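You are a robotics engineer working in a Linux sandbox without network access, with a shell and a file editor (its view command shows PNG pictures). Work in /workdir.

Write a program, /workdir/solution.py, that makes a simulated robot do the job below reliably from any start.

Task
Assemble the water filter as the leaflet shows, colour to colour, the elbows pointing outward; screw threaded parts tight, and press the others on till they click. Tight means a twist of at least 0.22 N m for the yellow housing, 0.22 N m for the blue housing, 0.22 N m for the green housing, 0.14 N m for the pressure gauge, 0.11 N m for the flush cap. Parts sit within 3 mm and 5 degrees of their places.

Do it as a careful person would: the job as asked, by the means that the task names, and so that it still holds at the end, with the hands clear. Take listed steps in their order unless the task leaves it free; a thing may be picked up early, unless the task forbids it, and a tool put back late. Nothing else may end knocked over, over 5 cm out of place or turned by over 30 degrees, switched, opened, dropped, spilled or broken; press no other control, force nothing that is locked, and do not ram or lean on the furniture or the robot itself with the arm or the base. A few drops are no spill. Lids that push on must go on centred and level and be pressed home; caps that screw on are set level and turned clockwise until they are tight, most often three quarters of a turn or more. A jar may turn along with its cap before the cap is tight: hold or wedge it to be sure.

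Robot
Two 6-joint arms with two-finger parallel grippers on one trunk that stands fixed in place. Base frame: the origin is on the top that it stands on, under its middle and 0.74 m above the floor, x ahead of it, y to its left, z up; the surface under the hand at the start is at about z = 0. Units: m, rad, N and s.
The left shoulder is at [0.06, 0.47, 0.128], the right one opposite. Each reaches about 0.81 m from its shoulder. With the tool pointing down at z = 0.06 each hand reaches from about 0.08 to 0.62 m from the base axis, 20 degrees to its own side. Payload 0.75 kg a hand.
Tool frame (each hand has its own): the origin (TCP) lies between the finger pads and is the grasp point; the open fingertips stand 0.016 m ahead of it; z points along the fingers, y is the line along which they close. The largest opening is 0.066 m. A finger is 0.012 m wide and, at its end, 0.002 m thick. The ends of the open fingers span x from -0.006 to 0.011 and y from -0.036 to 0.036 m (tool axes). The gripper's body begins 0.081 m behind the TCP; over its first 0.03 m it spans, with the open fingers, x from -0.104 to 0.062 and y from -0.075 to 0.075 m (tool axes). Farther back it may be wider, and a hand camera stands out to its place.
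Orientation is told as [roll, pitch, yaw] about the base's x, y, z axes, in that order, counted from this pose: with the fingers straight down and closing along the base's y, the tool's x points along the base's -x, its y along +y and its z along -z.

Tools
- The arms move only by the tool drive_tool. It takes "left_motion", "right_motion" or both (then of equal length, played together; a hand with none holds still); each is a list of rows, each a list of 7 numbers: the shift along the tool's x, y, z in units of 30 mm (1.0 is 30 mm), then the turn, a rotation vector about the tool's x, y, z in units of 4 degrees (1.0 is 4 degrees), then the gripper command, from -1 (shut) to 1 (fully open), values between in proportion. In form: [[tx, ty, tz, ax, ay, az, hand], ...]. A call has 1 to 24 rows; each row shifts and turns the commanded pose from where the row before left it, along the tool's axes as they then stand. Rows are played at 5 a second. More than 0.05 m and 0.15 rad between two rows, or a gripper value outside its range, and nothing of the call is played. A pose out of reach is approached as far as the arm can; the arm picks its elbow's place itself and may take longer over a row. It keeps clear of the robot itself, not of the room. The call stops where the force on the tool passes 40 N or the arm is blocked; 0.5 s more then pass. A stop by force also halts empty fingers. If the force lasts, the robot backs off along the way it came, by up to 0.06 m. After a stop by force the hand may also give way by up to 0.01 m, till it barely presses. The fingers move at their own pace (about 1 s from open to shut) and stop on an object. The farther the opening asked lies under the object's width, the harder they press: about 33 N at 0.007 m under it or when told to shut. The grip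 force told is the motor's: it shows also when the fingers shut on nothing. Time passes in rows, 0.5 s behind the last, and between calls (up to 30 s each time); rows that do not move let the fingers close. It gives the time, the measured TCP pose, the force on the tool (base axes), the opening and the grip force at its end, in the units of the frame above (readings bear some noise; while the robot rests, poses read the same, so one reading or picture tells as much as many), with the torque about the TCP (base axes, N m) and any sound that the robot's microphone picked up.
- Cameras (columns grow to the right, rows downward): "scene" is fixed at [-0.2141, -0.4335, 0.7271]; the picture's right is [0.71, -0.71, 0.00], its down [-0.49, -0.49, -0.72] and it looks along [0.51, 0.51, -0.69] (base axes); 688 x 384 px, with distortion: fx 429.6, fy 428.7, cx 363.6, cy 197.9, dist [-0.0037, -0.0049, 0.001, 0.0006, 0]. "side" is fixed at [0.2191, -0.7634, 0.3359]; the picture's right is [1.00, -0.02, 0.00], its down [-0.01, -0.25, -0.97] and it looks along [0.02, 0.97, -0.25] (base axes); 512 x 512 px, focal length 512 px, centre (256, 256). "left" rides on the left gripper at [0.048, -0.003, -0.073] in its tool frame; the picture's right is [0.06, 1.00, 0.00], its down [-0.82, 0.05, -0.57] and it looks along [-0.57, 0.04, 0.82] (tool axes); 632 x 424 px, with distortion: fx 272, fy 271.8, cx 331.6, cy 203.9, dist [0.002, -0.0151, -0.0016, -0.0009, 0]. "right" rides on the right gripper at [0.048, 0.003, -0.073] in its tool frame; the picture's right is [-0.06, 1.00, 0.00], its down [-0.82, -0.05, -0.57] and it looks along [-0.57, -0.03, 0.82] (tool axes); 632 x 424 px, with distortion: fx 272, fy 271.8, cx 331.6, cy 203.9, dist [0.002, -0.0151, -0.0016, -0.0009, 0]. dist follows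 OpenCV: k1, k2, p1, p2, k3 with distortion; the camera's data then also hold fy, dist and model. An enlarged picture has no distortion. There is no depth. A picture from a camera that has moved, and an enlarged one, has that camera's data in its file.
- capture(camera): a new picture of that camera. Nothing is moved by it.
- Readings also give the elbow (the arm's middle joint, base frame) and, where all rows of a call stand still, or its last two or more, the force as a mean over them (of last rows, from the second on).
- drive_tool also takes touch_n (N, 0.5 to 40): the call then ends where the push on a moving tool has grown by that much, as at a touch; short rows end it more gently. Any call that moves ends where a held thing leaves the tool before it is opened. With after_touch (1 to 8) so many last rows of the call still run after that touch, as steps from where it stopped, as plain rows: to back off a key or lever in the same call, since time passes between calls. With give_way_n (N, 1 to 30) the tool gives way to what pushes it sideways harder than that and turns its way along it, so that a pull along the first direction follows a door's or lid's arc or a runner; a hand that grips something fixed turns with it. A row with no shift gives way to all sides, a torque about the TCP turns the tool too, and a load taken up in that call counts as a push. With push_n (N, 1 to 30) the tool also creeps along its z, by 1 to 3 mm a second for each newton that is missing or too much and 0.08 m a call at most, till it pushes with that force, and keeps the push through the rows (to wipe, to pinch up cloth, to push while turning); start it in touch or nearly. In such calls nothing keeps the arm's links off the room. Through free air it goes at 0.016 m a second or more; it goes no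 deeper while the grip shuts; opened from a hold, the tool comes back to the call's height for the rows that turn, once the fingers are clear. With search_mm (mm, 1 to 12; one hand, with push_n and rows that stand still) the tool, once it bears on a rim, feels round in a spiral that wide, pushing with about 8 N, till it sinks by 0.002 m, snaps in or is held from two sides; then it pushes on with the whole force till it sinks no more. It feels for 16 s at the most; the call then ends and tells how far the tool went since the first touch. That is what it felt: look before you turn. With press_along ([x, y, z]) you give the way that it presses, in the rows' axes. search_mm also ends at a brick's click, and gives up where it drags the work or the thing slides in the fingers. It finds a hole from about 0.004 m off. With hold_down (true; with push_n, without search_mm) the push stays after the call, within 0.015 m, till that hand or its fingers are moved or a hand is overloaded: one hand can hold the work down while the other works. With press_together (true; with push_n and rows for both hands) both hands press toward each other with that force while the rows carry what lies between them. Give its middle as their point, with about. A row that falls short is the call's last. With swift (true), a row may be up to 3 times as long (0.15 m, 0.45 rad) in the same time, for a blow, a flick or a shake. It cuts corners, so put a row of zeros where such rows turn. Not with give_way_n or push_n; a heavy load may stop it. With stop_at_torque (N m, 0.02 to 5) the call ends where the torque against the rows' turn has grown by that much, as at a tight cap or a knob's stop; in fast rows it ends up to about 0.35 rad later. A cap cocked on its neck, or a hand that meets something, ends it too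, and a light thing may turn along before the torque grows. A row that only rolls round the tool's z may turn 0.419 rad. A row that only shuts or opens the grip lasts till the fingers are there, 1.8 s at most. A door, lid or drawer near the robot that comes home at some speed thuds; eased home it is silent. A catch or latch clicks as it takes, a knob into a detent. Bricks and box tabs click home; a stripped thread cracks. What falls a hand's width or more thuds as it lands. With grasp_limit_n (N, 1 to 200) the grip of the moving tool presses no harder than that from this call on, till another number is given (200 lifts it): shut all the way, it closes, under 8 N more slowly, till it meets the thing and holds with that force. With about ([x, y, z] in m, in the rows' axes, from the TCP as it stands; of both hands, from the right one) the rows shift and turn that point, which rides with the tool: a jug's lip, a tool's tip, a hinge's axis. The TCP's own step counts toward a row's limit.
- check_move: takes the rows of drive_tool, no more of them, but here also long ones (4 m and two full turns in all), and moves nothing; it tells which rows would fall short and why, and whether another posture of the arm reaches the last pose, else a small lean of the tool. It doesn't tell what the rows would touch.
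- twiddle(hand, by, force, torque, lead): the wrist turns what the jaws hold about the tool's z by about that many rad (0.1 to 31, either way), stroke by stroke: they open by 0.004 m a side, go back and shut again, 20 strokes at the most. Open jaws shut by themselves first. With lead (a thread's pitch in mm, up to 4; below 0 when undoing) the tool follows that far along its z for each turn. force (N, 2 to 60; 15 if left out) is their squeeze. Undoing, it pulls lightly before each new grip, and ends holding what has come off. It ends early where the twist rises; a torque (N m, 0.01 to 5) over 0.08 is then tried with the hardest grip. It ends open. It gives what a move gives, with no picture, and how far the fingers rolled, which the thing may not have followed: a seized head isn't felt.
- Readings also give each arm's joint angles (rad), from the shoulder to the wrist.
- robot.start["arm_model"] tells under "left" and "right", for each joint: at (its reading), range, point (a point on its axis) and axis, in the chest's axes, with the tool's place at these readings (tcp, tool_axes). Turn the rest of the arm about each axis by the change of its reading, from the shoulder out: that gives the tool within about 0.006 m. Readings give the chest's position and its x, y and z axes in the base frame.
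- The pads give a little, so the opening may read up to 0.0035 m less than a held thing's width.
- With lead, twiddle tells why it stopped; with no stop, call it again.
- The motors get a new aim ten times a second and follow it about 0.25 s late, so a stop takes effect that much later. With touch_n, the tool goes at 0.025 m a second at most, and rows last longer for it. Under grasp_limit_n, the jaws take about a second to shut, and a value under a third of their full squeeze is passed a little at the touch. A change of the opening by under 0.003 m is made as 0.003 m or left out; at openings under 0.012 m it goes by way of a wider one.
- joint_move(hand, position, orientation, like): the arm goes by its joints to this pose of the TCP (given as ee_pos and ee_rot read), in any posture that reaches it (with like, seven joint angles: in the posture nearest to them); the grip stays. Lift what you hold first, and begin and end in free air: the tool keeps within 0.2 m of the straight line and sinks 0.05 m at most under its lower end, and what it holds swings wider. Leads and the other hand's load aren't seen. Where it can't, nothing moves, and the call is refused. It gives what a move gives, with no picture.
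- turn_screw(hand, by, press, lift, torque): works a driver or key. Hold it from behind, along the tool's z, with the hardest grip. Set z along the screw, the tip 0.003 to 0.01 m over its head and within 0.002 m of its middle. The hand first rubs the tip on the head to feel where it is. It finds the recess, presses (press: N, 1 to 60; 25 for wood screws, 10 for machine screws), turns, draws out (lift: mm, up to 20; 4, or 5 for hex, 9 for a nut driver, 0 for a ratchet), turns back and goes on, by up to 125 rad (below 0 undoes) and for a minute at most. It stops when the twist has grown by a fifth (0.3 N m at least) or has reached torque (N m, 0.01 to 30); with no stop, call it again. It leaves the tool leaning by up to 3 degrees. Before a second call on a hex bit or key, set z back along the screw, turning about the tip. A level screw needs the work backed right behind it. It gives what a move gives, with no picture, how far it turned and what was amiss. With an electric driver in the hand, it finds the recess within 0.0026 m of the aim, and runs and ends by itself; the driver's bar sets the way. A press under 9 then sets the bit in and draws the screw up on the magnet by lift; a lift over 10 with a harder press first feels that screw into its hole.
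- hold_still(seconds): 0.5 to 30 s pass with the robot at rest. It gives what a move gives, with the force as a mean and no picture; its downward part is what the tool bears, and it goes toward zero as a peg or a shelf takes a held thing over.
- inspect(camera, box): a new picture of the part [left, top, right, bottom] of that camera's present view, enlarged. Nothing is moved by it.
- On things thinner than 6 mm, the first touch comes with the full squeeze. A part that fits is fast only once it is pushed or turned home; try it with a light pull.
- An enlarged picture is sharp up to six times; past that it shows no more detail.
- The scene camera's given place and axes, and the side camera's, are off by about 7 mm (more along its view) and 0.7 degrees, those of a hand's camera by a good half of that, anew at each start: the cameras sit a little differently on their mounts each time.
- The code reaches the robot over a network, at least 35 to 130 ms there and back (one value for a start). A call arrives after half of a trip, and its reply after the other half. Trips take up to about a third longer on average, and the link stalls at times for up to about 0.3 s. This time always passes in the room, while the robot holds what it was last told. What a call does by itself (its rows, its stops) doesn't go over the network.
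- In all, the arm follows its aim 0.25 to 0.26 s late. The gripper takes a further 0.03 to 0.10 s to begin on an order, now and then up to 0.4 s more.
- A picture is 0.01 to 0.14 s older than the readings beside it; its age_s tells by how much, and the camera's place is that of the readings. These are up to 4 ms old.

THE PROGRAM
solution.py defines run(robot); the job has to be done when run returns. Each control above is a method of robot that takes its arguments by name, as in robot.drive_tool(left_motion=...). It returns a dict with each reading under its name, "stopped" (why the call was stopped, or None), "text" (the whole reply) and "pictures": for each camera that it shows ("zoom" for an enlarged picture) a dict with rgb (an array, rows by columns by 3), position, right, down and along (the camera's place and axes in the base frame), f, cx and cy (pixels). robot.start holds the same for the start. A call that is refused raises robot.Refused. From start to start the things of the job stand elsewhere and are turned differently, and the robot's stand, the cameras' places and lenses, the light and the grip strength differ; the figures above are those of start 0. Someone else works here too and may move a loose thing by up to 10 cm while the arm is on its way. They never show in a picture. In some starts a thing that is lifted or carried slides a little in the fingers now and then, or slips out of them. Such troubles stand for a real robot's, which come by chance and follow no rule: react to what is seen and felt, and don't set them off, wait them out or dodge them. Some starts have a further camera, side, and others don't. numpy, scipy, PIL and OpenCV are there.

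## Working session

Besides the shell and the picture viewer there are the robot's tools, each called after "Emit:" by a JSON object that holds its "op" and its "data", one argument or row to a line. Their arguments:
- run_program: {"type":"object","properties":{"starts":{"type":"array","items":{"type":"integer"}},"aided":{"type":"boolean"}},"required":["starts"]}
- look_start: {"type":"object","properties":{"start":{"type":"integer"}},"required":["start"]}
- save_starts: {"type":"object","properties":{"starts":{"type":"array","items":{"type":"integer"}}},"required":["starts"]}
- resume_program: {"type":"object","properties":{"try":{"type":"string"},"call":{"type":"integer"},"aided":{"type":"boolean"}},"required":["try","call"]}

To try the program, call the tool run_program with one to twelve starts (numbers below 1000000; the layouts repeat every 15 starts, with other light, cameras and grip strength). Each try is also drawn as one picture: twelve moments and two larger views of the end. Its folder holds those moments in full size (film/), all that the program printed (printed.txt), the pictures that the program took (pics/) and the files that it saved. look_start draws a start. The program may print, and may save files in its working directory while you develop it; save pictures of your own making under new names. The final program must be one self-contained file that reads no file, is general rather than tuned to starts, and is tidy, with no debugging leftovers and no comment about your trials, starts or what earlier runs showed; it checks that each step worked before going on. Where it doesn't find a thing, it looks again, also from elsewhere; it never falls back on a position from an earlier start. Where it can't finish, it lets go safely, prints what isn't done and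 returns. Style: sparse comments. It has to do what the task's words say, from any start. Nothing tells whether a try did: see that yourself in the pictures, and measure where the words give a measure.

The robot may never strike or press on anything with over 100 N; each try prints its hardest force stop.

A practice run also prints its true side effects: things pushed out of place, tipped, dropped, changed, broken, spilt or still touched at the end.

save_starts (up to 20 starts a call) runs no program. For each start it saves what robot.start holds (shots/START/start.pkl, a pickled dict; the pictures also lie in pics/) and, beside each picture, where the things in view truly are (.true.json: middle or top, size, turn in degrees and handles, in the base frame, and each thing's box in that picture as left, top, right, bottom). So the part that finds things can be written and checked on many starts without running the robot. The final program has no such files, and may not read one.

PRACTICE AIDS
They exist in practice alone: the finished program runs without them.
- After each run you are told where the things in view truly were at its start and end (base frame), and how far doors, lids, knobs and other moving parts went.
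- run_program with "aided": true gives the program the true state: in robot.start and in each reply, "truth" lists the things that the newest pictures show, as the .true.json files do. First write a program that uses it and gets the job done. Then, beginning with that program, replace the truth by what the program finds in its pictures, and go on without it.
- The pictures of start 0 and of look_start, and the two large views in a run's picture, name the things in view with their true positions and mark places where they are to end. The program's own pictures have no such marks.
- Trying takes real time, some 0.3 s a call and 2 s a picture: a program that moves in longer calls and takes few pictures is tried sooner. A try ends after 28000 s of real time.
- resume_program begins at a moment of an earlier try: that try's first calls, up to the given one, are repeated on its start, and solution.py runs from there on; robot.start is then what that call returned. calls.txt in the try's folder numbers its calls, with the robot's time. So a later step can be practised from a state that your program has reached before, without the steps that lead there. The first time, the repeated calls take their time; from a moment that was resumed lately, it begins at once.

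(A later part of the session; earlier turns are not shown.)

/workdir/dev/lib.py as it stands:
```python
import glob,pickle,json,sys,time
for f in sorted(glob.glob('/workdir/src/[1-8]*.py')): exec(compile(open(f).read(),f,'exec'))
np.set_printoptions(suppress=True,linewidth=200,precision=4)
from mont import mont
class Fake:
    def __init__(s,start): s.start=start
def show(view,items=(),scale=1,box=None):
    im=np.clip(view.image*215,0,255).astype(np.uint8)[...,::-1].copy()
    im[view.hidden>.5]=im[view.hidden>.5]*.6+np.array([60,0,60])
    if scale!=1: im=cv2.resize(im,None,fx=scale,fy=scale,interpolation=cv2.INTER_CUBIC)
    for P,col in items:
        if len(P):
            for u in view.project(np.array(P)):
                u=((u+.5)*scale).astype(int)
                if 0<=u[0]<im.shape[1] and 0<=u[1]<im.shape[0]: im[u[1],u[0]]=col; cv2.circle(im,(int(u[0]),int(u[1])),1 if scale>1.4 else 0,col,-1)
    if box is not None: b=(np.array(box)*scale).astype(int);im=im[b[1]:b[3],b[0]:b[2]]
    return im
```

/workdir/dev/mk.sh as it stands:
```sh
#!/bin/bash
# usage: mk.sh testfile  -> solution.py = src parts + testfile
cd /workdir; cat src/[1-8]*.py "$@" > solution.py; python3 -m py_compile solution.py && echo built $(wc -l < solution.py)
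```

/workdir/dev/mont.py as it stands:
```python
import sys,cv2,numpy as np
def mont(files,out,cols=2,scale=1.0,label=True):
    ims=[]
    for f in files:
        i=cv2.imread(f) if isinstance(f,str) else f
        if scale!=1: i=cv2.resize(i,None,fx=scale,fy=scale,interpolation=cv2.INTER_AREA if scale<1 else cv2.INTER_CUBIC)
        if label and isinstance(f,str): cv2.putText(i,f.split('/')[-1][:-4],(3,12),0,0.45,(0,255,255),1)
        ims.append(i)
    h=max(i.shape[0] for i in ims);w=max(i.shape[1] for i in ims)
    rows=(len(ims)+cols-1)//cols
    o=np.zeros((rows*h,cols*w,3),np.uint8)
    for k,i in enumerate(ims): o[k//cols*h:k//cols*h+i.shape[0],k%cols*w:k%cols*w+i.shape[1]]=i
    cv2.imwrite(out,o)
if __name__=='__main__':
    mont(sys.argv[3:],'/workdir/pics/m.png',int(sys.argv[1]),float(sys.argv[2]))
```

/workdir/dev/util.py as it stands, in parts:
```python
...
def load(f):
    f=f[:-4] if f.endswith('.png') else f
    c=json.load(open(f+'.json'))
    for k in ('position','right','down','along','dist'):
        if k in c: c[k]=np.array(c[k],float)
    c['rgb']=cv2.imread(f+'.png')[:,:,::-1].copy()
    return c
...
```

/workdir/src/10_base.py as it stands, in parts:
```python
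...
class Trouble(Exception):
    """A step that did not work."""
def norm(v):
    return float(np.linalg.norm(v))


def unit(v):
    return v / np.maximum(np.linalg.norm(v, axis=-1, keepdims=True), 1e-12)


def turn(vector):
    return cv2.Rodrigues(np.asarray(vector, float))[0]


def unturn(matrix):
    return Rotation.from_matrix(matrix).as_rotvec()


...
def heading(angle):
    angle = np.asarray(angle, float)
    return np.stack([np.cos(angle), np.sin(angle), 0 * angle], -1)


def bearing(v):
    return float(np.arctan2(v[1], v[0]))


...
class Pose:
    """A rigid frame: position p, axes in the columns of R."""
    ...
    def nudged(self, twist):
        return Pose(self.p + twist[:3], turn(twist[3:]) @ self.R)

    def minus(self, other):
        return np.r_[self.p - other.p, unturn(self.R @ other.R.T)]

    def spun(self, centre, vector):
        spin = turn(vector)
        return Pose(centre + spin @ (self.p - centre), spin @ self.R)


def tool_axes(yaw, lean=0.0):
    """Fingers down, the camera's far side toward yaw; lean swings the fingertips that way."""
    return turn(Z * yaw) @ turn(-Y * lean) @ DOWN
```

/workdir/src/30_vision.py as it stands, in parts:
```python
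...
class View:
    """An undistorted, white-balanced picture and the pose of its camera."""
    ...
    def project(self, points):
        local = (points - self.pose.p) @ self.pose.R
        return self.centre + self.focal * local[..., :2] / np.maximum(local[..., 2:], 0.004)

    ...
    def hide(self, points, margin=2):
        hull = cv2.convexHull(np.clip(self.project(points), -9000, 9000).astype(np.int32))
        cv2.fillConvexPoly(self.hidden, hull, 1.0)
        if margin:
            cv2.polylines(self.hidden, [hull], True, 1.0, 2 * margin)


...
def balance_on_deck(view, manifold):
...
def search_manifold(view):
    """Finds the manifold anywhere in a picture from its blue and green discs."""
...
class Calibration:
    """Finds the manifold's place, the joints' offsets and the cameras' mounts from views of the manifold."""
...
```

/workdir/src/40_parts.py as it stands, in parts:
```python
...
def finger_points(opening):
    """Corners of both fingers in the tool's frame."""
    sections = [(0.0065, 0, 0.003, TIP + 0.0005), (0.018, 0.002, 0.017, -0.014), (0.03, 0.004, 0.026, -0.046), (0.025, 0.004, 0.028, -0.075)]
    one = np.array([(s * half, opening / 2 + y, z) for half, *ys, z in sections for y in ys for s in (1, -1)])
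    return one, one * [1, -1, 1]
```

```bash
cd /workdir; cp -r src dev/src_old1; cat > src/20_arm.py <<'E'


class Chain:
    """Kinematics of one arm: base yaw, shoulder, elbow and a three-axis wrist."""
    USED = [0, 1, 3, 4, 5, 6]

    def __init__(self, model, chest):
        points = np.array(model['point'])[self.USED] + chest
        upper = points[2] - points[1]
        self.shoulder, self.range = points[1], np.array(model['range'])[self.USED]
        self.spin = np.sign(model['axis'][0][2])
        self.upper, self.fore, self.hand = norm(upper), norm(points[4] - points[2]), norm(model['tcp'] + chest - points[4])
        self.bend = np.arctan2(upper @ heading(self.spin * model['at'][0]), upper[2]) - model['at'][1]

    def links(self, q):
        """The tool's pose, each joint's axis and a point on it."""
        base = turn(Z * self.spin * q[0])
        fore = base @ turn(Y * (q[1] + q[2]))
        roll = fore @ turn(Z * self.spin * q[3])
        hand = roll @ turn(Y * q[4]) @ turn(Z * self.spin * q[5])
        elbow = self.shoulder + self.upper * base @ [np.sin(q[1] + self.bend), 0, np.cos(q[1] + self.bend)]
        wrist = elbow + self.fore * fore[:, 2]
        axes = [self.spin * Z, base[:, 1], base[:, 1], self.spin * fore[:, 2], roll[:, 1], self.spin * hand[:, 2]]
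        return Pose(wrist + self.hand * hand[:, 2], hand), np.array(axes), np.array([self.shoulder] * 2 + [elbow] + [wrist] * 3)

    def pose(self, q):
        return self.links(q)[0]

    def jacobian(self, q, point=None):
        tool, axes, points = self.links(q)
        return np.r_[np.cross(axes, (tool.p if point is None else point) - points).T, axes.T]

    def solve(self, goal):
        span = goal.p - self.hand * goal.R[:, 2] - self.shoulder
        fold = np.arccos(np.clip((span @ span - self.upper ** 2 - self.fore ** 2) / (2 * self.upper * self.fore), -1, 1))
        pitch = np.arctan2(norm(span[:2]), span[2]) - np.arctan2(self.fore * np.sin(fold), self.upper + self.fore * np.cos(fold))
        M = (turn(Z * bearing(span)) @ turn(Y * (pitch + fold))).T @ goal.R
        return np.array([self.spin * bearing(span), pitch - self.bend, fold + self.bend, self.spin * np.arctan2(M[1, 2], M[0, 2]),
                         np.arccos(np.clip(M[2, 2], -1, 1)), self.spin * np.arctan2(M[2, 1], -M[2, 0])])

    def slack(self, q):
        """How far the joints are from their stops and from a straight elbow or wrist."""
        return min((q - self.range[:, 0]).min() - 0.1, (self.range[:, 1] - q).min() - 0.1, q[2] - 0.55, q[4] - 0.3)


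class Arm:
    """Drives one hand to true poses, allowing for joint offsets, sag and friction."""
    FRICTION = np.array([2.2, 13, 6.5, 2.5, 3, 2.5]) * 1e-3
    STIFFNESS = np.array([43, 265, 227, 10, 37, 10.0])

    def __init__(self, robot, side):
        self.robot, self.side, self.sign = robot, side, SIDES[side]
        self.chain = Chain(robot.start['arm_model'][side], np.array(robot.start['chest position']))
        self.offsets = np.zeros(6)
        self.mount = None
        self.fix = np.zeros(6)
        self.width = MAX_OPEN
        self.read(robot.start)
        self.aim = self.q + self.sag(self.q)

    def read(self, reply):
        self.reply = reply
        self.told = Pose(reply[self.side + '_ee_pos'], Rotation.from_euler('xyz', reply[self.side + '_ee_rot']).as_matrix() @ DOWN)
        angles = np.array(reply[self.side + '_joint angles'])[Chain.USED]
        weights = np.array([8, 8, 8, 3, 3, 3])
        J, error = self.chain.jacobian(angles) * weights[:, None], self.told.minus(self.chain.pose(angles)) * weights
        self.q = angles + np.linalg.solve(J.T @ J + np.eye(6), J.T @ error)
        self.opening = reply[self.side + '_opening']

    def tool_at(self, q):
        return self.chain.pose(q + self.offsets).nudged(self.fix)

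    def joints_for(self, goal):
        return self.chain.solve(goal.nudged(-self.fix)) - self.offsets

    @property
    def tool(self):
        return self.tool_at(self.q)

    @property
    def force(self):
        return np.array(self.reply.get(self.side + '_mean force', self.reply[self.side + '_ft_force']))

    def sag(self, q):
        wrist = self.chain.links(q)[2][5]
        return np.array([0, -0.06 * norm((wrist - self.chain.shoulder)[:2]), 0, 0, 0, 0])

    def row(self, shift=(0, 0, 0), spin=(0, 0, 0)):
        grip = np.clip(2 * self.width / MAX_OPEN - 1, -1, 1)
        return [float(v) for v in (*np.divide(shift, 0.03), *np.degrees(spin) / 4, grip)]

    def drive(self, rows, **options):
        before = self.q
        self.read(self.robot.drive_tool(**{self.side + '_motion': rows}, **options))
        moved = self.q - before
        lead = np.clip(self.aim - self.q - self.sag(self.q), -2 * self.FRICTION, 2 * self.FRICTION)
        sliding = np.clip(np.abs(moved) / 0.02, 0, 0.7)
        self.lead = lead + sliding * (np.sign(moved) * self.FRICTION - lead)
        return self.reply

    def rows_through(self, aims):
        rows, last = [], self.chain.pose(self.aim)
        for aim in aims:
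            pose = self.chain.pose(aim)
            step = last.inv @ pose
            rows.append(self.row(step.p, unturn(step.R)))
            last = pose
        return rows

    def follow(self, way, **options):
        """Runs the joints through the given places, each led by its friction and sag."""
        aims, last, lead = [], self.q, self.aim - self.q - self.sag(self.q)
        for q in way:
            step = q - last
            lead = np.where(np.abs(step) > 3e-4, np.sign(step) * self.FRICTION, lead)
            aims.append(q + self.sag(q) + lead)
            last = q
        for i in range(0, len(aims), 24):
            rows = self.rows_through(aims[i:i + 24])
            self.aim = aims[i:i + 24][-1]
            self.drive(rows, **options)
            if self.reply['stopped']:
                self.aim = self.q + self.sag(self.q)
                return False
        self.aim = self.q + self.sag(self.q) + self.lead
        return True

    def line(self, goal, pace=0.025, start=None):
        start = start or self.tool
        gap = goal.minus(start)
        count = int(np.ceil(max(1, norm(gap[:3]) / pace, norm(gap[3:]) / 0.1)))
        return [self.joints_for(start.nudged(gap * part)) for part in np.linspace(0, 1, count + 1)[1:]]

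    def swing(self, q, goal):
        """A way that is straight in the joints."""
        rates = np.abs(self.chain.jacobian((q + goal) / 2) * (goal - q))
        count = int(np.ceil(max(1, norm(rates[:3].sum(1)) / 0.035, np.abs(goal - q).max() / 0.11)))
        while True:
            way = np.linspace(q, goal, count + 1)
            poses = [self.chain.pose(q) for q in way]
            if max(norm(unturn(a.R.T @ b.R)) / 0.12 + 0 * norm(a.p - b.p) for a, b in zip(poses, poses[1:])) <= 1:
                return list(way[1:])
            count += 1 + count // 5

    def move(self, goal, pace=0.025, **options):
        return self.follow(self.line(goal, pace), **options)

    def settle(self, goal, point=(0, 0, 0), across=0.0007, along=0.002, tries=8):
        """Steps until a point of the tool is where the goal pose has it."""
        for _ in range(tries):
            tool = self.tool
            error = np.r_[goal(point) - tool(point), unturn(goal.R @ tool.R.T)]
            if norm(error[:2]) < across and abs(error[2]) < along and norm(error[3:]) < 0.025:
                return True
            weights = np.array([1 / across, 1 / across, 1 / along, 50, 50, 50])
            J = self.chain.jacobian(self.q + self.offsets, tool(point)) * weights[:, None]
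            free = np.ones(6, bool)
            for _ in range(3):
                step = np.zeros(6)
                A = J[:, free]
                step[free] = np.linalg.solve(A.T @ A + 3e3 * np.eye(free.sum()), A.T @ (error * weights))
                free = np.abs(step) > np.array([0.6, 1.5, 1.2, 2.5, 2.5, 4]) * 1e-3
            self.follow([self.q + step * free])
        return False

    def jaws(self, width, limit=200, wait=1):
        self.width = width
        self.read(self.robot.drive_tool(**{self.side + '_motion': [self.row()] * wait}, grasp_limit_n=limit))
        return self.opening
E
cd dev; cat > k2.py <<'E'
from lib import *
for st in (1,3,8):
  D=pickle.load(open(f'/workdir/runs/005_start{st}/cal.pkl','rb'));rb=Fake(D['start'])
  A={s:Arm(rb,s) for s in SIDES};E=[];F=[]
  for l in D['log']:
    a=A[l['h']];a.read(l['r']);q=np.array(l['r'][a.side+'_joint angles'])[Chain.USED]
    E.append(a.told.minus(a.chain.pose(q)));F.append(a.chain.solve(a.told)-q)
  print([(a.chain.bend,a.chain.upper,a.chain.fore,a.chain.hand) for a in A.values()])
  print(np.mean(E,0)*1e3,np.std(E,0)*1e3,np.abs(F).max(0)*1e3)
t=time.time()
for i in range(1000): a.chain.solve(a.told)
print(time.time()-t);t=time.time()
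for i in range(1000): a.chain.links(q)
print(time.time()-t)
E
python3 k2.py; python3 - <<'E'
import json,glob
f=glob.glob('/workdir/shots/1/pics/*scene.true.json')[0]
print(json.dumps(json.load(open(f)))[:900])
E
```

```text
[(np.float64(0.19595723129922846), 0.3058688771352849, 0.2999820327952993, 0.19971627374853557), (np.float64(0.19585138390862727), 0.30584842651221866, 0.3000478961765938, 0.1997214560331463)]
[ 0.1508 -0.0001  0.1805  0.4229 -0.5514  0.1132] [0.3023 0.2253 0.3158 1.1428 1.0509 1.3046] [1.9125 2.2094 2.5404 3.7315 2.8922 4.006 ]
[(np.float64(0.1958269109834435), 0.30593389808911337, 0.3000292319091591, 0.19971767573251986), (np.float64(0.19582518109843283), 0.3058613084389721, 0.3000661427085702, 0.19972293308481126)]
[ 0.0914 -0.0893  0.0377  0.0383 -0.5338  0.2713] [0.2947 0.2068 0.3501 1.3632 0.8682 1.2756] [2.6585 2.3714 4.6956 3.5295 3.5907 3.1031]
[(np.float64(0.19589119740051542), 0.30588698893545635, 0.3000332148279587, 0.19972468550482184), (np.float64(0.19587012927825964), 0.3058351516748852, 0.29999943333279816, 0.19972668825172063)]
[ 0.0495 -0.2615  0.0428 -0.2683 -0.5418 -0.1889] [0.2683 0.2106 0.3398 1.1444 0.9185 1.4181] [1.903  2.5551 4.653  3.1304 4.1083 4.0739]
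0.03350090980529785
0.046804189682006836
{"time_s": 0.0, "things": [{"name": "seal ring", "centre": [0.421, 0.106, 0.029], "size": [0.055, 0.055, 0.004], "yaw": -91.0, "tilt": 0, "foot_top_z": [0.027, 0.031], "box": [373, 194, 397, 209]}, {"name": "seal ring", "centre": [0.42, 0.018, 0.029], "size": [0.055, 0.055, 0.004], "yaw": -91.0, "tilt": 0, "foot_top_z": [0.027, 0.031], "box": [399, 211, 423, 227]}, {"name": "seal ring", "centre": [0.418, -0.07, 0.029], "size": [0.055, 0.055, 0.004], "yaw": -91.0, "tilt": 0, "foot_top_z": [0.027, 0.031], "box": [427, 230, 453, 248]}, {"name": "yellow cartridge", "centre": [0.438, 0.328, 0.05], "size": [0.032, 0.032, 0.1], "yaw": -97.0, "tilt": 0, "foot_top_z": [0.0, 0.1], "box": [326, 135, 340, 175]}, {"name": "yellow housing", "centre": [0.426, -0.273, 0.063], "size": [0.054, 0.054, 0.126], "yaw": -107.0, "tilt": 0, "foot_top_z": [0.0, 0.126]}, {"name": "vent cap", "centre": [0.155, -0.0
```

```bash
cd /workdir; python3 - <<'E'
import re
s=open('src/20_arm.py').read()
a=s.index("        angles = np.array(reply[self.side + '_joint angles'])");b=s.index("        self.opening = reply")
s=s[:a]+"        self.q = self.chain.solve(self.told)\n"+s[b:]
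open('src/20_arm.py','w').write(s)
E
cd dev; cat > lf1.py <<'E'
from ds import *
ims=[]
for st,cam in ((3,'scene'),(6,'scene'),(8,'scene'),(6,'side')):
    S=pickle.load(open(f'/workdir/shots/{st}/start.pkl','rb'));v=View(S['pictures'][cam])
    ims.append(cv2.resize(show(v),None,fx=1.3,fy=1.3)[:500])
mont(ims,'/workdir/pics/m.png',2)
E
python3 lf1.py
```

```text
(no output)
```

View /workdir/pics/m.png

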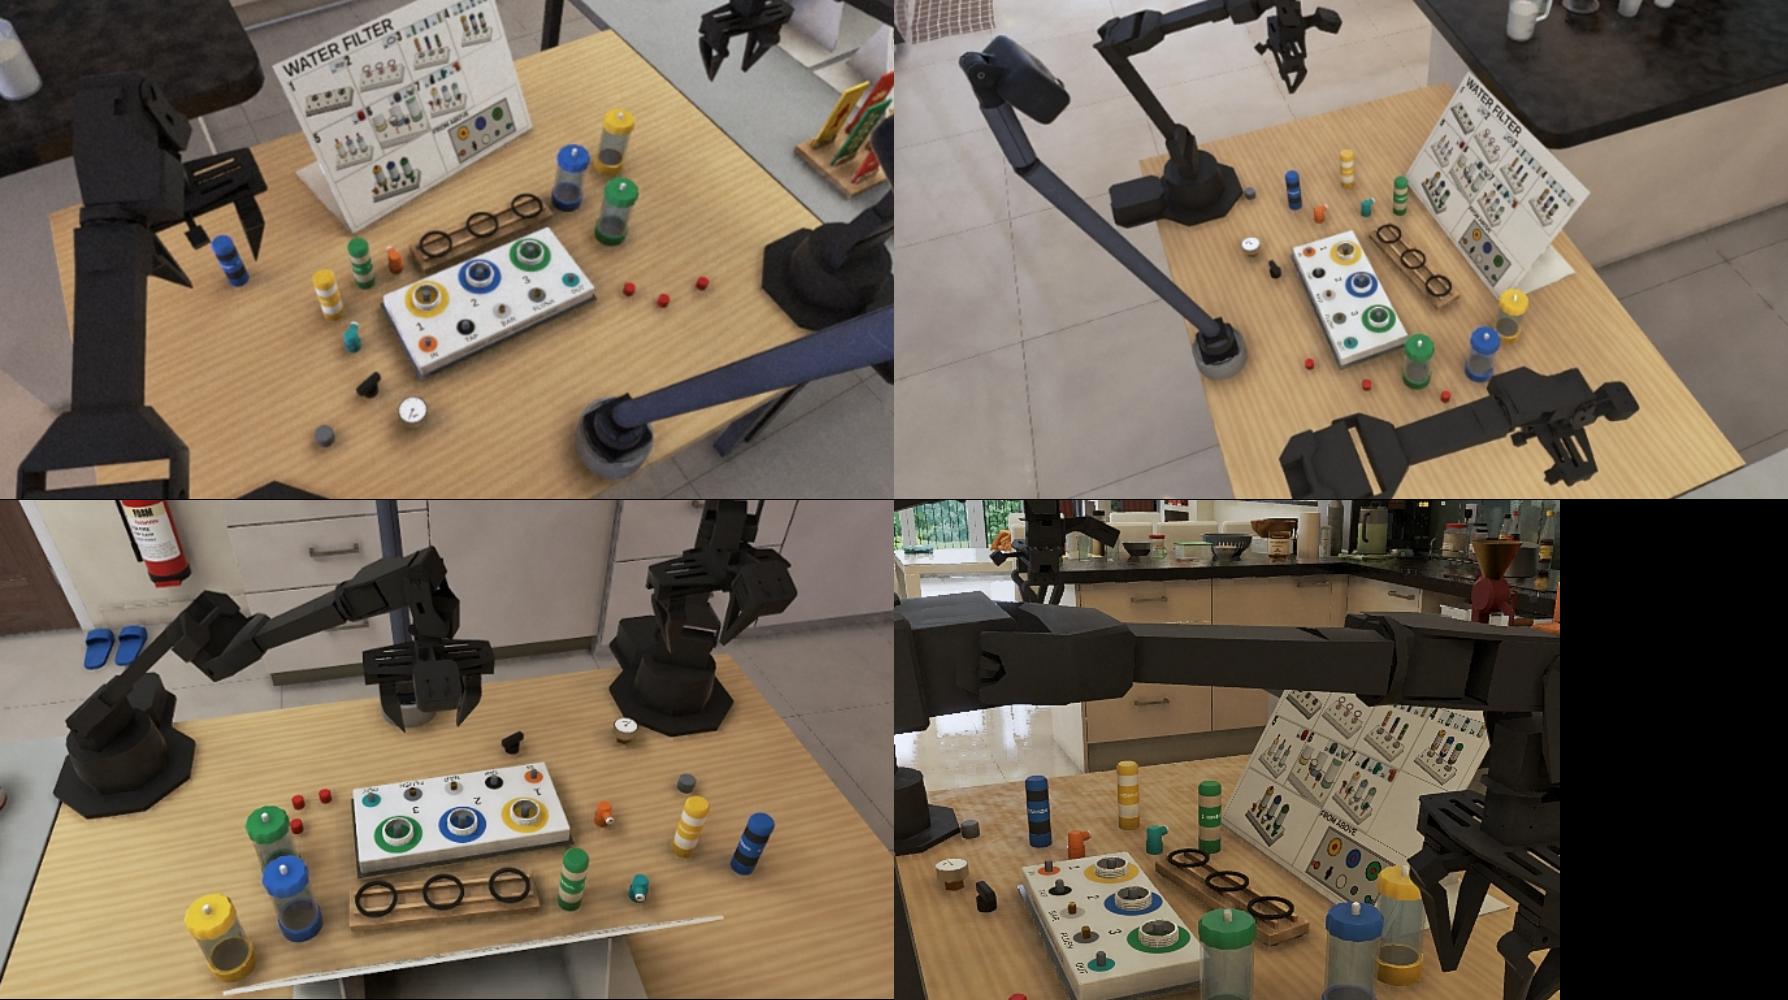

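```bash
cd /workdir/dev; cat > lf2.py <<'E'
from ds import *
from scipy.optimize import least_squares
for st,pts in ((3,{0:(355,233),1:(533,127),2:(275,68)}),(6,{0:(508,182),1:(614,296),2:(572,72),3:(696,192)})):
    S=pickle.load(open(f'/workdir/shots/{st}/start.pkl','rb'));v=View(S['pictures']['scene']);m=search_manifold(v)
    def cor(x):
        P=Pose([x[0],x[1],0.002],turn(Z*x[2])@turn(Y*x[3]))
        return P([(0,x[4],0),(0,-x[4],0),(0,x[4],x[5]),(0,-x[4],x[5])])
    f=lambda x:np.concatenate([v.project(cor(x)[k])-(np.array(p)/1.3-.5) for k,p in pts.items()])
    r=least_squares(f,[.5,0,0,.3,.18,.28]);print(st,r.x,r.fun,m.p)
E
python3 lf2.py
```

```text
3 [ 0.5772 -0.0357  0.2138  0.5393  0.2123  0.2996] [ 0.  0.  0. -0.  0.  0.] [0.3244 0.0369 0.0055]
6 [0.5598 0.1133 0.1418 0.5341 0.2071 0.291 ] [ 1.1185 -2.084  -0.7657  2.0719 -0.8885  2.1565  0.5757 -2.0792] [ 0.3094  0.0326 -0.0014]
```

```bash
cd /workdir; python3 - <<'E'
s=open('src/20_arm.py').read()
a=s.index("    def swing(self");b=s.index("    def move(self")
s=s[:a]+'''    def swing(self, start, end):
        """A way that is straight in the joints."""
        count = 1 + int(np.abs(end - start).max() / 0.11)
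        while True:
            way = np.linspace(start, end, count + 1)
            poses = [self.chain.pose(q) for q in way]
            longest = max(max(norm(a.p - b.p) / 0.033, norm(a.R - b.R) / 0.16) for a, b in zip(poses, poses[1:]))
            if longest <= 1:
                return list(way[1:])
            count = int(count * longest) + 1

    def within_reach(self, pose, pivot):
        """Leans a pose about a point until the arm reaches it; None if it never does."""
        axis = unit(np.cross(pose.p - self.chain.shoulder, Z))
        for angle in np.arange(0, 0.9, 0.06):
            leaning = pose.spun(pivot, axis * angle)
            if self.chain.slack(self.joints_for(leaning)) > 0:
                return leaning
        return None

'''+s[b:]
open('src/20_arm.py','w').write(s)
E
cat > src/50_space.py <<'E'


def solid(pose, low, high, radius=0.0):
    """A box between two corners, swollen sideways by a radius."""
    return pose @ Pose(np.add(low, high) / 2), np.subtract(high, low) / 2, radius


def post(pose, radius, low, high):
    return solid(pose, (0, 0, low), (0, 0, high), radius)


def lattice(xs, ys, zs):
    return np.array([(x, y, z) for x in xs for y in ys for z in zs])


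def circles(radius, heights, count=14):
    return np.concatenate([radius * heading(np.arange(count) * 2 * np.pi / count) + Z * z for z in heights])


PALM = np.concatenate([lattice((-0.02, 0, 0.02), np.linspace(-0.076, 0.076, 15), [-0.081]),
                       lattice((-0.02, 0.02), (-0.076, -0.055, 0.055, 0.076), [-0.098]),
                       lattice((-0.035, 0.035), np.linspace(-0.035, 0.035, 5), [-0.094]),
                       lattice((0.04, 0.062), np.linspace(-0.02, 0.02, 4), (-0.074, -0.097)),
                       lattice(np.linspace(-0.117, -0.045, 7), (-0.026, -0.009, 0.009, 0.026), [-0.102]),
                       lattice([-0.12], (-0.026, 0, 0.026), (-0.125, -0.15)), circles(0.04, (-0.12, -0.15, -0.18, -0.21), 10)])


def hand_points(opening):
    """The hand's surface in the tool's frame; the last eight points are the fingertips."""
    sections = np.array([finger.reshape(4, 4, 3) for finger in finger_points(opening)]).transpose(1, 0, 2, 3).reshape(4, 8, 3)
    edges = [np.linspace(sections[i], sections[i - 1], 3, endpoint=False).reshape(-1, 3) for i in (3, 2, 1)]
    return np.concatenate([PALM, *edges, sections[0]])


class Space:
    """Obstacles. Fingertips may come close to the first few, which things stand on."""

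    def __init__(self, floors, others):
        frames, self.halves, self.radii = zip(*floors, *others)
        self.axes = np.concatenate([f.R for f in frames], 1)
        self.origins = np.concatenate([f.p @ f.R for f in frames])
        self.floors = len(floors)

    def gaps(self, points):
        x, y, z = (np.abs(points @ self.axes - self.origins).reshape(len(points), -1, 3) - self.halves).transpose(2, 0, 1)
        side = np.hypot(np.maximum(x, 0), np.maximum(y, 0)) + np.minimum(np.maximum(x, y), 0) - self.radii
        return np.hypot(np.maximum(side, 0), np.maximum(z, 0)) + np.minimum(np.maximum(side, z), 0)

    def clearance(self, tool, points):
        gaps = self.gaps(tool(points))
        gaps[-24:, :self.floors] += 0.012
        return gaps.min()

    def route(self, arm, goal, points):
        """Joint places to a pose by the lowest way that is clear."""
        start, best = arm.tool, (-1, None)
        ends = [self.clearance(pose, points) for pose in (start, goal)]
        for level, back in [(level, back) for level in (0, 0.12, 0.17, 0.21, 0.25, 0.29, 0.33) for back in (0, 0.08)]:
            first, last = [arm.within_reach(p.moved(Z * max(0, level - p.p[2])), p.p * [1, 1, 0] + Z * max(level, p.p[2])) for p in (start, goal)]
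            if first is None or last is None:
                continue
            stops = [arm.joints_for(first), arm.joints_for(last)]
            if back:
                middle = arm.tool_at(np.mean(stops, 0))
                stops.insert(1, arm.joints_for(middle.moved(back * unit(arm.chain.shoulder * [0, 1, 0] + 0.2 * X - middle.p * [1, 1, 0]))))
            way = arm.line(first) * (first.p[2] > start.p[2])
            way += [q for a, b in zip([(way or [arm.q])[-1]] + stops[1:], stops[1:]) for q in arm.swing(a, b)]
            way += arm.line(goal, start=last) * (last.p[2] > goal.p[2])
            if min(arm.chain.slack(q) for q in way) < -0.09:
                continue
            poses = [arm.tool_at(q) for q in way]
            wanted = [min(0.022, *(gap + 0.25 * norm((pose.p - end.p)[:2]) - 0.002 for gap, end in zip(ends, (start, goal)))) for pose in poses]
            spare = min(self.clearance(pose, points) - gap for pose, gap in zip(poses, wanted))
            if spare >= 0:
                return way
            best = max(best, (spare, way), key=lambda option: option[0])
        if best[0] < -0.012:
            raise Trouble('no clear way')
        return best[1]
E
cat > dev/harness.py <<'E'


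import pickle, io, os, sys, time as _time
LOG = open('log.txt', 'w', buffering=1)
np.set_printoptions(suppress=True, linewidth=200, precision=4)
def log(*a):
    print('[%d]' % SPY.n, *[np.round(x, 2) if isinstance(x, (np.ndarray, float)) else x for x in a], file=LOG)
class Spy:
    def __init__(s, r): s.r = r; s.n = 0; s.start = r.start; s.Refused = r.Refused; s.truth = r.start.get('truth'); s.last = r.start; s.verbose = False
    def __getattr__(s, k):
        f = getattr(s.r, k)
        def g(**kw):
            out = f(**kw); s.n += 1
            if out.get('truth'): s.truth = out['truth']
            if 't' in out: s.last = out
            extra = [l for l in out['text'].split('\n') if l.strip() and not l.startswith(('t:', 'left_', 'right_', 'chest', 'truth'))] if k not in ('capture', 'inspect') else []
            if extra or out.get('stopped'): log('   ', k, out.get('stopped') or '', ' | '.join(extra)[:400])
            return out
        return g
class _P(pickle.Pickler):
    def persistent_id(s, o):
        if isinstance(o, Spy): return ('spy', 0)
        if isinstance(o, type) and globals().get(o.__name__) is o and o.__module__ == __name__: return ('cls', o.__name__)
        if isinstance(o, Shape): return ('shape', [k for k, v in SHAPES.items() if v is o][0])
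class _U(pickle.Unpickler):
    def persistent_load(s, p): return SPY if p[0] == 'spy' else globals()[p[1]] if p[0] == 'cls' else SHAPES[p[1]]
def save(obj, name=None):
    with open(name or 'state_%d.pkl' % SPY.n, 'wb') as f: _P(f).dump((SPY.n, obj))
    if not name: log('saved')
def load(path):
    SPY.n, obj = _U(open('/workdir/runs/' + path, 'rb')).load(); return obj
def spy(robot):
    global SPY; SPY = Spy(robot); return SPY
def things():
    t = SPY.truth; return t if isinstance(t, list) else t['things']
def tpose(t):
    y = np.radians(t['yaw']) + {'orange elbow': np.pi, 'tap grip': np.pi / 2}.get(t['name'], 0)
    return Pose([*t['centre'][:2], t['foot_top_z'][0]], turn(Z * y))
def zoom(cam, P, size):
    c = SPY.cams[cam]; d = np.array(P) - c['position']; z = d @ c['along']
    u, v = c['cx'] + c['f'] * (d @ c['right']) / z, c['cy'] + c['f'] * (d @ c['down']) / z
    H, W = c['rgb'].shape[:2]; h = size * c['f'] / z / 2; w = h * W / H
    u = np.clip(u, w, W - w); v = np.clip(v, h, H - h)
    r = SPY.inspect(camera=cam, box=[int(max(0, u - w)), int(max(0, v - h)), int(min(W, u + w)), int(min(H, v + h))]); log('zoom', cam); return r
def show(view, items, name):
    im = np.clip(view.image * 215, 0, 255).astype(np.uint8)[..., ::-1].copy()
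    im[view.hidden > .5] = im[view.hidden > .5] * .7 + np.array([40, 0, 40])
    for P, col in items:
        if len(P):
            for u in np.round(view.project(np.array(P))).astype(int):
                if 0 <= u[0] < im.shape[1] and 0 <= u[1] < im.shape[0]: im[u[1], u[0]] = col
    cv2.imwrite('v%04d_%s.png' % (SPY.n, name), im)
E
cat > src/60_bench.py <<'E'


class Bench:
    """What is known of the work place, and the looking that keeps it so."""
    SIGHT = unit(np.array([0, -0.3, 1]))

    def __init__(self, robot):
        self.robot = robot
        self.arms = [Arm(robot, side) for side in SIDES]
        for arm in self.arms:
            arm.mount = arm.told.inv @ View(robot.start['pictures'][arm.side]).pose
            arm.white = None
        self.calibration = Calibration(self.arms)
        self.parts, self.leaflet, self.rack = [], None, None

    @property
    def manifold(self):
        return self.calibration.manifold

    def space(self, without=()):
        floors = [solid(Pose(), (-1, -1, -0.1), (1, 1, 0))]
        others = [post(Pose(), 0.03, 0, 0.8), post(Pose(), 0.05, 0, 0.07)]
        for arm in self.arms:
            others += [post(Pose(arm.chain.shoulder * [1, 1, 0]), radius, 0, top) for radius, top in ((0.105, 0.01), (0.065, 0.16))]
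        if not self.parts:
            others.append(solid(Pose(), (-1, -1, 0), (1, 1, 0.135)))
        if self.manifold:
            floors.append(solid(self.manifold, (-0.098, -0.152, 0), (0.046, 0.152, DECK)))
            others += [post(self.manifold @ Pose((*place, DECK)), 0.022, 0, 0.014) for place in NECKS.values()]
            others += [post(self.manifold @ Pose((*place, DECK)), 0.004, 0, 0.013) for place in PORTS.values()]
        if self.rack:
            floors.append(solid(self.rack, (-0.135, -0.026, 0), (0.135, 0.026, 0.027)))
        if self.leaflet:
            others.append(solid(self.leaflet, (0, -0.215, 0), (0.15, 0.215, 0.3)))
        for part in self.parts:
            if part.pose and part not in without:
                others += [solid(part.pose, *box) for box in part.shape.boxes]
        return Space(floors, others)

    def travel(self, arm, goal, without=(), load=np.zeros((0, 3))):
        way = self.space(without).route(arm, goal, np.r_[load, hand_points(max(arm.width, arm.opening))])
        if not arm.follow(way):
            raise Trouble('the arm was stopped')

    def park(self, arm):
        home = Pose(arm.chain.shoulder + [0.24, 0.02 * arm.sign, 0.17], DOWN)
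        if norm(home.p - arm.tool.p) > 0.03:
            self.travel(arm, home)

    def viewpoint(self, arm, target, yaw, lean, height):
        """A pose at about that height from which the hand's camera sees the target; yaw counts from the arm's direction."""
        R = tool_axes(bearing(target - arm.chain.shoulder) + yaw, lean)
        for raised in height + np.arange(0, 0.2, 0.02):
            sight = R @ arm.mount.R @ self.SIGHT
            camera = R @ arm.mount.p
            pose = arm.within_reach(Pose(target + sight * (raised + camera[2] - target[2]) / sight[2] - camera, R), target)
            if pose and self.space().clearance(pose, hand_points(MAX_OPEN)) > 0.025:
                return pose
        return None

    def picture(self, arm):
        view = View(self.robot.capture(camera=arm.side)['pictures'][arm.side], arm.white)
        view.pose = arm.tool @ arm.mount
        for finger in finger_points(arm.opening):
            view.hide(arm.tool(finger))
        return view

    def calibrate(self, arm, view, guess):
        balance_on_deck(view, guess)
        fit = Fit(view, lambda eye: DISCS, guess, [0.01] * 3 + [0.05] * 3, (10, 5, 2, 2), view.pose.p)
        if fit.count < 90 or fit.share < 0.5:
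            return False
        arm.white, camera = view.white, fit.pose.inv @ view.pose
        self.calibration.add(arm, camera, fit.information)
        view.pose = self.manifold @ camera
        return True

    def find_manifold(self):
        for name in ('scene', 'side'):
            found = name in self.robot.start['pictures'] and search_manifold(View(self.robot.capture(camera=name)['pictures'][name]))
            if found:
                return found
        raise Trouble('the manifold was not found')

    def start_up(self):
        for arm in self.arms:
            self.park(arm)
        found = self.find_manifold()
        self.calibration.manifold = Pose(found.p * [1, 1, 0], turn(Z * bearing(found.R[:, 0])))
        for arm in self.arms:
            known = 0
            for yaw, lean, height in ((0, 0.2, 0.26), (1.3, 0.1, 0.2), (0.6, 0.55, 0.18), (0, 0, 0.17), (-0.6, 0.55, 0.18), (-1.3, 0.1, 0.2), (-0.5, -0.2, 0.24)):
                pose = self.viewpoint(arm, self.manifold((-0.03, 0.04 * arm.sign, DECK)), yaw * arm.sign, lean, height)
                if pose:
                    self.travel(arm, pose)
                    view = self.picture(arm)
                    guess = self.manifold if known >= 2 else search_manifold(view)
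                    before = view.pose
                    ok = bool(guess) and self.calibrate(arm, view, guess)
                    known += ok
                    log(arm.side, ok, pose.p, view.pose.minus(before) * 1000)
            self.park(arm)
E
cat > dev/e1.py <<'E'
def run(robot):
    robot = spy(robot)
    b = Bench(robot); b.start_up()
    log(b.manifold.p*1000, b.calibration.values*1000)
    r=robot.capture(camera='scene');T=things()
    cams={k:robot.start['pictures'][k] for k in ('scene','side')}
    log(len(T), os.getcwd(), os.path.exists('/workdir/runs/005_start1/cal.pkl'))
    save((b,T,cams))
E
dev/mk.sh dev/harness.py dev/e1.py
```

```text
built 878
```

Emit:
{"op": "run_program", "data": {
  "starts": [6],
  "aided": true
}}

```text
start 6: the program crashed; ended at 0 s after 0 calls; force stops 0; side effects: none; picture: runs/009_start6/film.png
truly, at the start (base frame, m): seal ring middle [0.422, 0.154, 0.029], turned -77.0 degrees; seal ring middle [0.442, 0.068, 0.029], turned -77.0 degrees; seal ring middle [0.461, -0.018, 0.029], turned -77.0 degrees; yellow cartridge middle [0.403, 0.361, 0.05], turned -109.0 degrees; yellow housing middle [0.545, -0.158, 0.063], turned -74.0 degrees; vent cap middle [0.154, -0.083, 0.009], turned -65.0 degrees; blue cartridge middle [0.264, 0.342, 0.05], turned -124.0 degrees; blue housing middle [0.454, -0.214, 0.063], turned -113.0 degrees; vent cap middle [0.368, -0.246, 0.009], turned -98.0 degrees; green cartridge middle [0.484, 0.233, 0.05], turned -83.0 degrees; green housing middle [0.337, -0.183, 0.063], turned -62.0 degrees; vent cap middle [0.24, -0.167, 0.009], turned -70.0 degrees; orange elbow middle [0.307, 0.28, 0.019], turned -157.0 degrees; teal elbow middle [0.413, 0.257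, 0.019], turned 25.0 degrees; tap grip middle [0.16, 0.16, 0.015], turned 11.0 degrees; pressure gauge middle [0.131, 0.238, 0.016], turned -120.0 degrees
truly, at the end (base frame, m): seal ring middle [0.422, 0.154, 0.029], turned -77.0 degrees; seal ring middle [0.442, 0.068, 0.029], turned -77.0 degrees; seal ring middle [0.461, -0.018, 0.029], turned -77.0 degrees; yellow cartridge middle [0.403, 0.361, 0.05], turned -109.0 degrees; yellow housing middle [0.545, -0.158, 0.063], turned -74.0 degrees; vent cap middle [0.154, -0.083, 0.009], turned -65.0 degrees; blue cartridge middle [0.264, 0.342, 0.05], turned -124.0 degrees; blue housing middle [0.454, -0.214, 0.063], turned -113.0 degrees; vent cap middle [0.368, -0.246, 0.009], turned -98.0 degrees; green cartridge middle [0.484, 0.233, 0.05], turned -83.0 degrees; green housing middle [0.337, -0.183, 0.063], turned -62.0 degrees; vent cap middle [0.24, -0.167, 0.009], turned -70.0 degrees; orange elbow middle [0.307, 0.28, 0.019], turned -157.0 degrees; teal elbow middle [0.413, 0.257, 0.019], turned 25.0 degrees; tap grip middle [0.16, 0.16, 0.015], turned 11.0 degrees; pressure gauge middle [0.131, 0.238, 0.016], turned -120.0 degrees
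Traceback (most recent call last):
  File "solution.py", line 873, in run
    b = Bench(robot); b.start_up()
                      ~~~~~~~~~~^^
  File "solution.py", line 803, in start_up
    self.park(arm)
    ~~~~~~~~~^^^^^
  File "solution.py", line 764, in park
    self.travel(arm, home)
    ~~~~~~~~~~~^^^^^^^^^^^
  File "solution.py", line 757, in travel
    way = self.space(without).route(arm, goal, np.r_[load, hand_points(max(arm.width, arm.opening))])
  File "solution.py", line 703, in route
    way = arm.line(first) * (first.p[2] > start.p[2])
          ~~~~~~~~~~~~~~~~^~~~~~~~~~~~~~~~~~~~~~~~~~~
TypeError: can't multiply sequence by non-int of type 'numpy.bool'
```

```bash
cd /workdir; python3 - <<'E'
s=open('src/50_space.py').read()
s=s.replace("way = arm.line(first) * (first.p[2] > start.p[2])","way = arm.line(first) if level > start.p[2] else []")
s=s.replace("way += arm.line(goal, start=last) * (last.p[2] > goal.p[2])","way += arm.line(goal, start=last) if level > goal.p[2] else []")
open('src/50_space.py','w').write(s)
E
cat > dev/dry.py <<'E'
from ds import *
log=print
class Dry:
    def __init__(s,st):
        s.start=pickle.load(open(f'/workdir/shots/{st}/start.pkl','rb'));s.st=dict(s.start);s.st['stopped']=None;s.rows=0;s.calls=0
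    def drive_tool(s,**k):
        s.calls+=1
        for h in SIDES:
            if h+'_motion' in k:
                P=Pose(s.st[h+'_ee_pos'],Rotation.from_euler('xyz',s.st[h+'_ee_rot']).as_matrix()@DOWN)
                P=s.st.get(h+'cmd',P)
                for r in k[h+'_motion']:
                    r=np.array(r);assert norm(r[:3])*.03<=.05 and np.radians(norm(r[3:6])*4)<=.15,r
                    P=P@Pose(r[:3]*.03,turn(np.radians(r[3:6]*4)));s.rows+=1
                s.st[h+'cmd']=P
                s.st[h+'_ee_pos']=P.p-Z*.008;s.st[h+'_ee_rot']=Rotation.from_matrix(P.R@DOWN).as_euler('xyz');s.st[h+'_opening']=(r[6]+1)/2*.066
        return dict(s.st)
if __name__=='__main__':
  for st in (0,6):
    rb=Dry(st);b=Bench(rb)
    b.find_manifold=lambda:search_manifold(View(rb.start['pictures']['scene']))
    class V: pose=Pose()
    b.picture=lambda a:V;b.calibrate=lambda *a:True
    import lib;lib.search_manifold=lambda v,f=search_manifold:Pose() if v is V else f(v);lib.log=print
    t=time.time();b.start_up();print(time.time()-t,rb.calls,rb.rows)
E
cd dev; python3 dry.py
```

```text
left True [0.1351 0.1811 0.26  ] [0. 0. 0. 0. 0. 0.]
left True [0.1161 0.082  0.2   ] [0. 0. 0. 0. 0. 0.]
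left True [0.0601 0.1698 0.18  ] [0. 0. 0. 0. 0. 0.]
left True [0.1565 0.1092 0.19  ] [0. 0. 0. 0. 0. 0.]
left True [0.2076 0.2119 0.18  ] [0. 0. 0. 0. 0. 0.]
left True [0.2058 0.109  0.2   ] [0. 0. 0. 0. 0. 0.]
left True [0.1631 0.0855 0.24  ] [0. 0. 0. 0. 0. 0.]
right True [ 0.1405 -0.0973  0.26  ] [0. 0. 0. 0. 0. 0.]
right True [ 0.0464 -0.1052  0.2   ] [0. 0. 0. 0. 0. 0.]
right True [ 0.1583 -0.0243  0.19  ] [0. 0. 0. 0. 0. 0.]
right True [ 0.2148 -0.1248  0.18  ] [0. 0. 0. 0. 0. 0.]
right True [ 0.2084 -0.0212  0.2   ] [0. 0. 0. 0. 0. 0.]
right True [ 0.1617 -0.012   0.2394] [0. 0. 0. 0. 0. 0.]
0.34218335151672363 17 219
left True [0.2272 0.1614 0.26  ] [0. 0. 0. 0. 0. 0.]
left True [0.2314 0.0601 0.2   ] [0. 0. 0. 0. 0. 0.]
left True [0.1564 0.1326 0.18  ] [0. 0. 0. 0. 0. 0.]
left True [0.265  0.0964 0.19  ] [0. 0. 0. 0. 0. 0.]
left True [0.2907 0.2085 0.18  ] [0. 0. 0. 0. 0. 0.]
left True [0.3135 0.1075 0.2   ] [0. 0. 0. 0. 0. 0.]
left True [0.2774 0.0749 0.24  ] [0. 0. 0. 0. 0. 0.]
right True [ 0.2329 -0.0997  0.26  ] [0. 0. 0. 0. 0. 0.]
right True [0.2313 0.0022 0.2   ] [0. 0. 0. 0. 0. 0.]
right True [ 0.1605 -0.0749  0.18  ] [0. 0. 0. 0. 0. 0.]
right True [ 0.2666 -0.0324  0.19  ] [0. 0. 0. 0. 0. 0.]
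right True [ 0.2991 -0.1431  0.18  ] [0. 0. 0. 0. 0. 0.]
right True [ 0.316 -0.041  0.2  ] [0. 0. 0. 0. 0. 0.]
right True [ 0.2674 -0.0324  0.2381] [0. 0. 0. 0. 0. 0.]
0.25461626052856445 18 204
```

Emit:
{"op": "run_program", "data": {
  "starts": [6],
  "aided": true
}}

```text
start 6: the program crashed; ended at 0 s after 0 calls; force stops 0; side effects: none; picture: runs/010_start6/film.png
truly, at the start (base frame, m): seal ring middle [0.422, 0.154, 0.029], turned -77.0 degrees; seal ring middle [0.442, 0.068, 0.029], turned -77.0 degrees; seal ring middle [0.461, -0.018, 0.029], turned -77.0 degrees; yellow cartridge middle [0.403, 0.361, 0.05], turned -109.0 degrees; yellow housing middle [0.545, -0.158, 0.063], turned -74.0 degrees; vent cap middle [0.154, -0.083, 0.009], turned -65.0 degrees; blue cartridge middle [0.264, 0.342, 0.05], turned -124.0 degrees; blue housing middle [0.454, -0.214, 0.063], turned -113.0 degrees; vent cap middle [0.368, -0.246, 0.009], turned -98.0 degrees; green cartridge middle [0.484, 0.233, 0.05], turned -83.0 degrees; green housing middle [0.337, -0.183, 0.063], turned -62.0 degrees; vent cap middle [0.24, -0.167, 0.009], turned -70.0 degrees; orange elbow middle [0.307, 0.28, 0.019], turned -157.0 degrees; teal elbow middle [0.413, 0.257, 0.019], turned 25.0 degrees; tap grip middle [0.16, 0.16, 0.015], turned 11.0 degrees; pressure gauge middle [0.131, 0.238, 0.016], turned -120.0 degrees
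truly, at the end (base frame, m): seal ring middle [0.422, 0.154, 0.029], turned -77.0 degrees; seal ring middle [0.442, 0.068, 0.029], turned -77.0 degrees; seal ring middle [0.461, -0.018, 0.029], turned -77.0 degrees; yellow cartridge middle [0.403, 0.361, 0.05], turned -109.0 degrees; yellow housing middle [0.545, -0.158, 0.063], turned -74.0 degrees; vent cap middle [0.154, -0.083, 0.009], turned -65.0 degrees; blue cartridge middle [0.264, 0.342, 0.05], turned -124.0 degrees; blue housing middle [0.454, -0.214, 0.063], turned -113.0 degrees; vent cap middle [0.368, -0.246, 0.009], turned -98.0 degrees; green cartridge middle [0.484, 0.233, 0.05], turned -83.0 degrees; green housing middle [0.337, -0.183, 0.063], turned -62.0 degrees; vent cap middle [0.24, -0.167, 0.009], turned -70.0 degrees; orange elbow middle [0.307, 0.28, 0.019], turned -157.0 degrees; teal elbow middle [0.413, 0.257, 0.019], turned 25.0 degrees; tap grip middle [0.16, 0.16, 0.015], turned 11.0 degrees; pressure gauge middle [0.131, 0.238, 0.016], turned -120.0 degrees
Traceback (most recent call last):
  File "solution.py", line 873, in run
    b = Bench(robot); b.start_up()
                      ~~~~~~~~~~^^
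  File "solution.py", line 803, in start_up
    self.park(arm)
    ~~~~~~~~~^^^^^
  File "solution.py", line 764, in park
    self.travel(arm, home)
    ~~~~~~~~~~~^^^^^^^^^^^
  File "solution.py", line 757, in travel
    way = self.space(without).route(arm, goal, np.r_[load, hand_points(max(arm.width, arm.opening))])
  File "solution.py", line 703, in route
    way = arm.line(first) * (first.p[2] > start.p[2])
          ~~~~~~~~~~~~~~~~^~~~~~~~~~~~~~~~~~~~~~~~~~~
TypeError: can't multiply sequence by non-int of type 'numpy.bool'
```

```bash
cd /workdir; dev/mk.sh dev/harness.py dev/e1.py
```

```text
built 878
```

Emit:
{"op": "run_program", "data": {
  "starts": [6],
  "aided": true
}}

```text
start 6: the program ran to its end; ended at 55 s after 34 calls; force stops 0; side effects: none; picture: runs/011_start6/film.png
truly, at the start (base frame, m): seal ring middle [0.422, 0.154, 0.029], turned -77.0 degrees; seal ring middle [0.442, 0.068, 0.029], turned -77.0 degrees; seal ring middle [0.461, -0.018, 0.029], turned -77.0 degrees; yellow cartridge middle [0.403, 0.361, 0.05], turned -109.0 degrees; yellow housing middle [0.545, -0.158, 0.063], turned -74.0 degrees; vent cap middle [0.154, -0.083, 0.009], turned -65.0 degrees; blue cartridge middle [0.264, 0.342, 0.05], turned -124.0 degrees; blue housing middle [0.454, -0.214, 0.063], turned -113.0 degrees; vent cap middle [0.368, -0.246, 0.009], turned -98.0 degrees; green cartridge middle [0.484, 0.233, 0.05], turned -83.0 degrees; green housing middle [0.337, -0.183, 0.063], turned -62.0 degrees; vent cap middle [0.24, -0.167, 0.009], turned -70.0 degrees; orange elbow middle [0.307, 0.28, 0.019], turned -157.0 degrees; teal elbow middle [0.413, 0.257, 0.019], turned 25.0 degrees; tap grip middle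 [0.16, 0.16, 0.015], turned 11.0 degrees; pressure gauge middle [0.131, 0.238, 0.016], turned -120.0 degrees
truly, at the end (base frame, m): seal ring middle [0.422, 0.154, 0.029], turned -77.0 degrees; seal ring middle [0.442, 0.068, 0.029], turned -77.0 degrees; seal ring middle [0.461, -0.018, 0.029], turned -77.0 degrees; yellow cartridge middle [0.403, 0.361, 0.05], turned -109.0 degrees; yellow housing middle [0.545, -0.158, 0.063], turned -74.0 degrees; vent cap middle [0.154, -0.083, 0.009], turned -65.0 degrees; blue cartridge middle [0.264, 0.342, 0.05], turned -124.0 degrees; blue housing middle [0.454, -0.214, 0.063], turned -113.0 degrees; vent cap middle [0.368, -0.246, 0.009], turned -98.0 degrees; green cartridge middle [0.484, 0.233, 0.05], turned -83.0 degrees; green housing middle [0.337, -0.183, 0.063], turned -62.0 degrees; vent cap middle [0.24, -0.167, 0.009], turned -70.0 degrees; orange elbow middle [0.307, 0.28, 0.019], turned -157.0 degrees; teal elbow middle [0.413, 0.257, 0.019], turned 25.0 degrees; tap grip middle [0.16, 0.16, 0.015], turned 11.0 degrees; pressure gauge middle [0.131, 0.238, 0.016], turned -120.0 degrees
```

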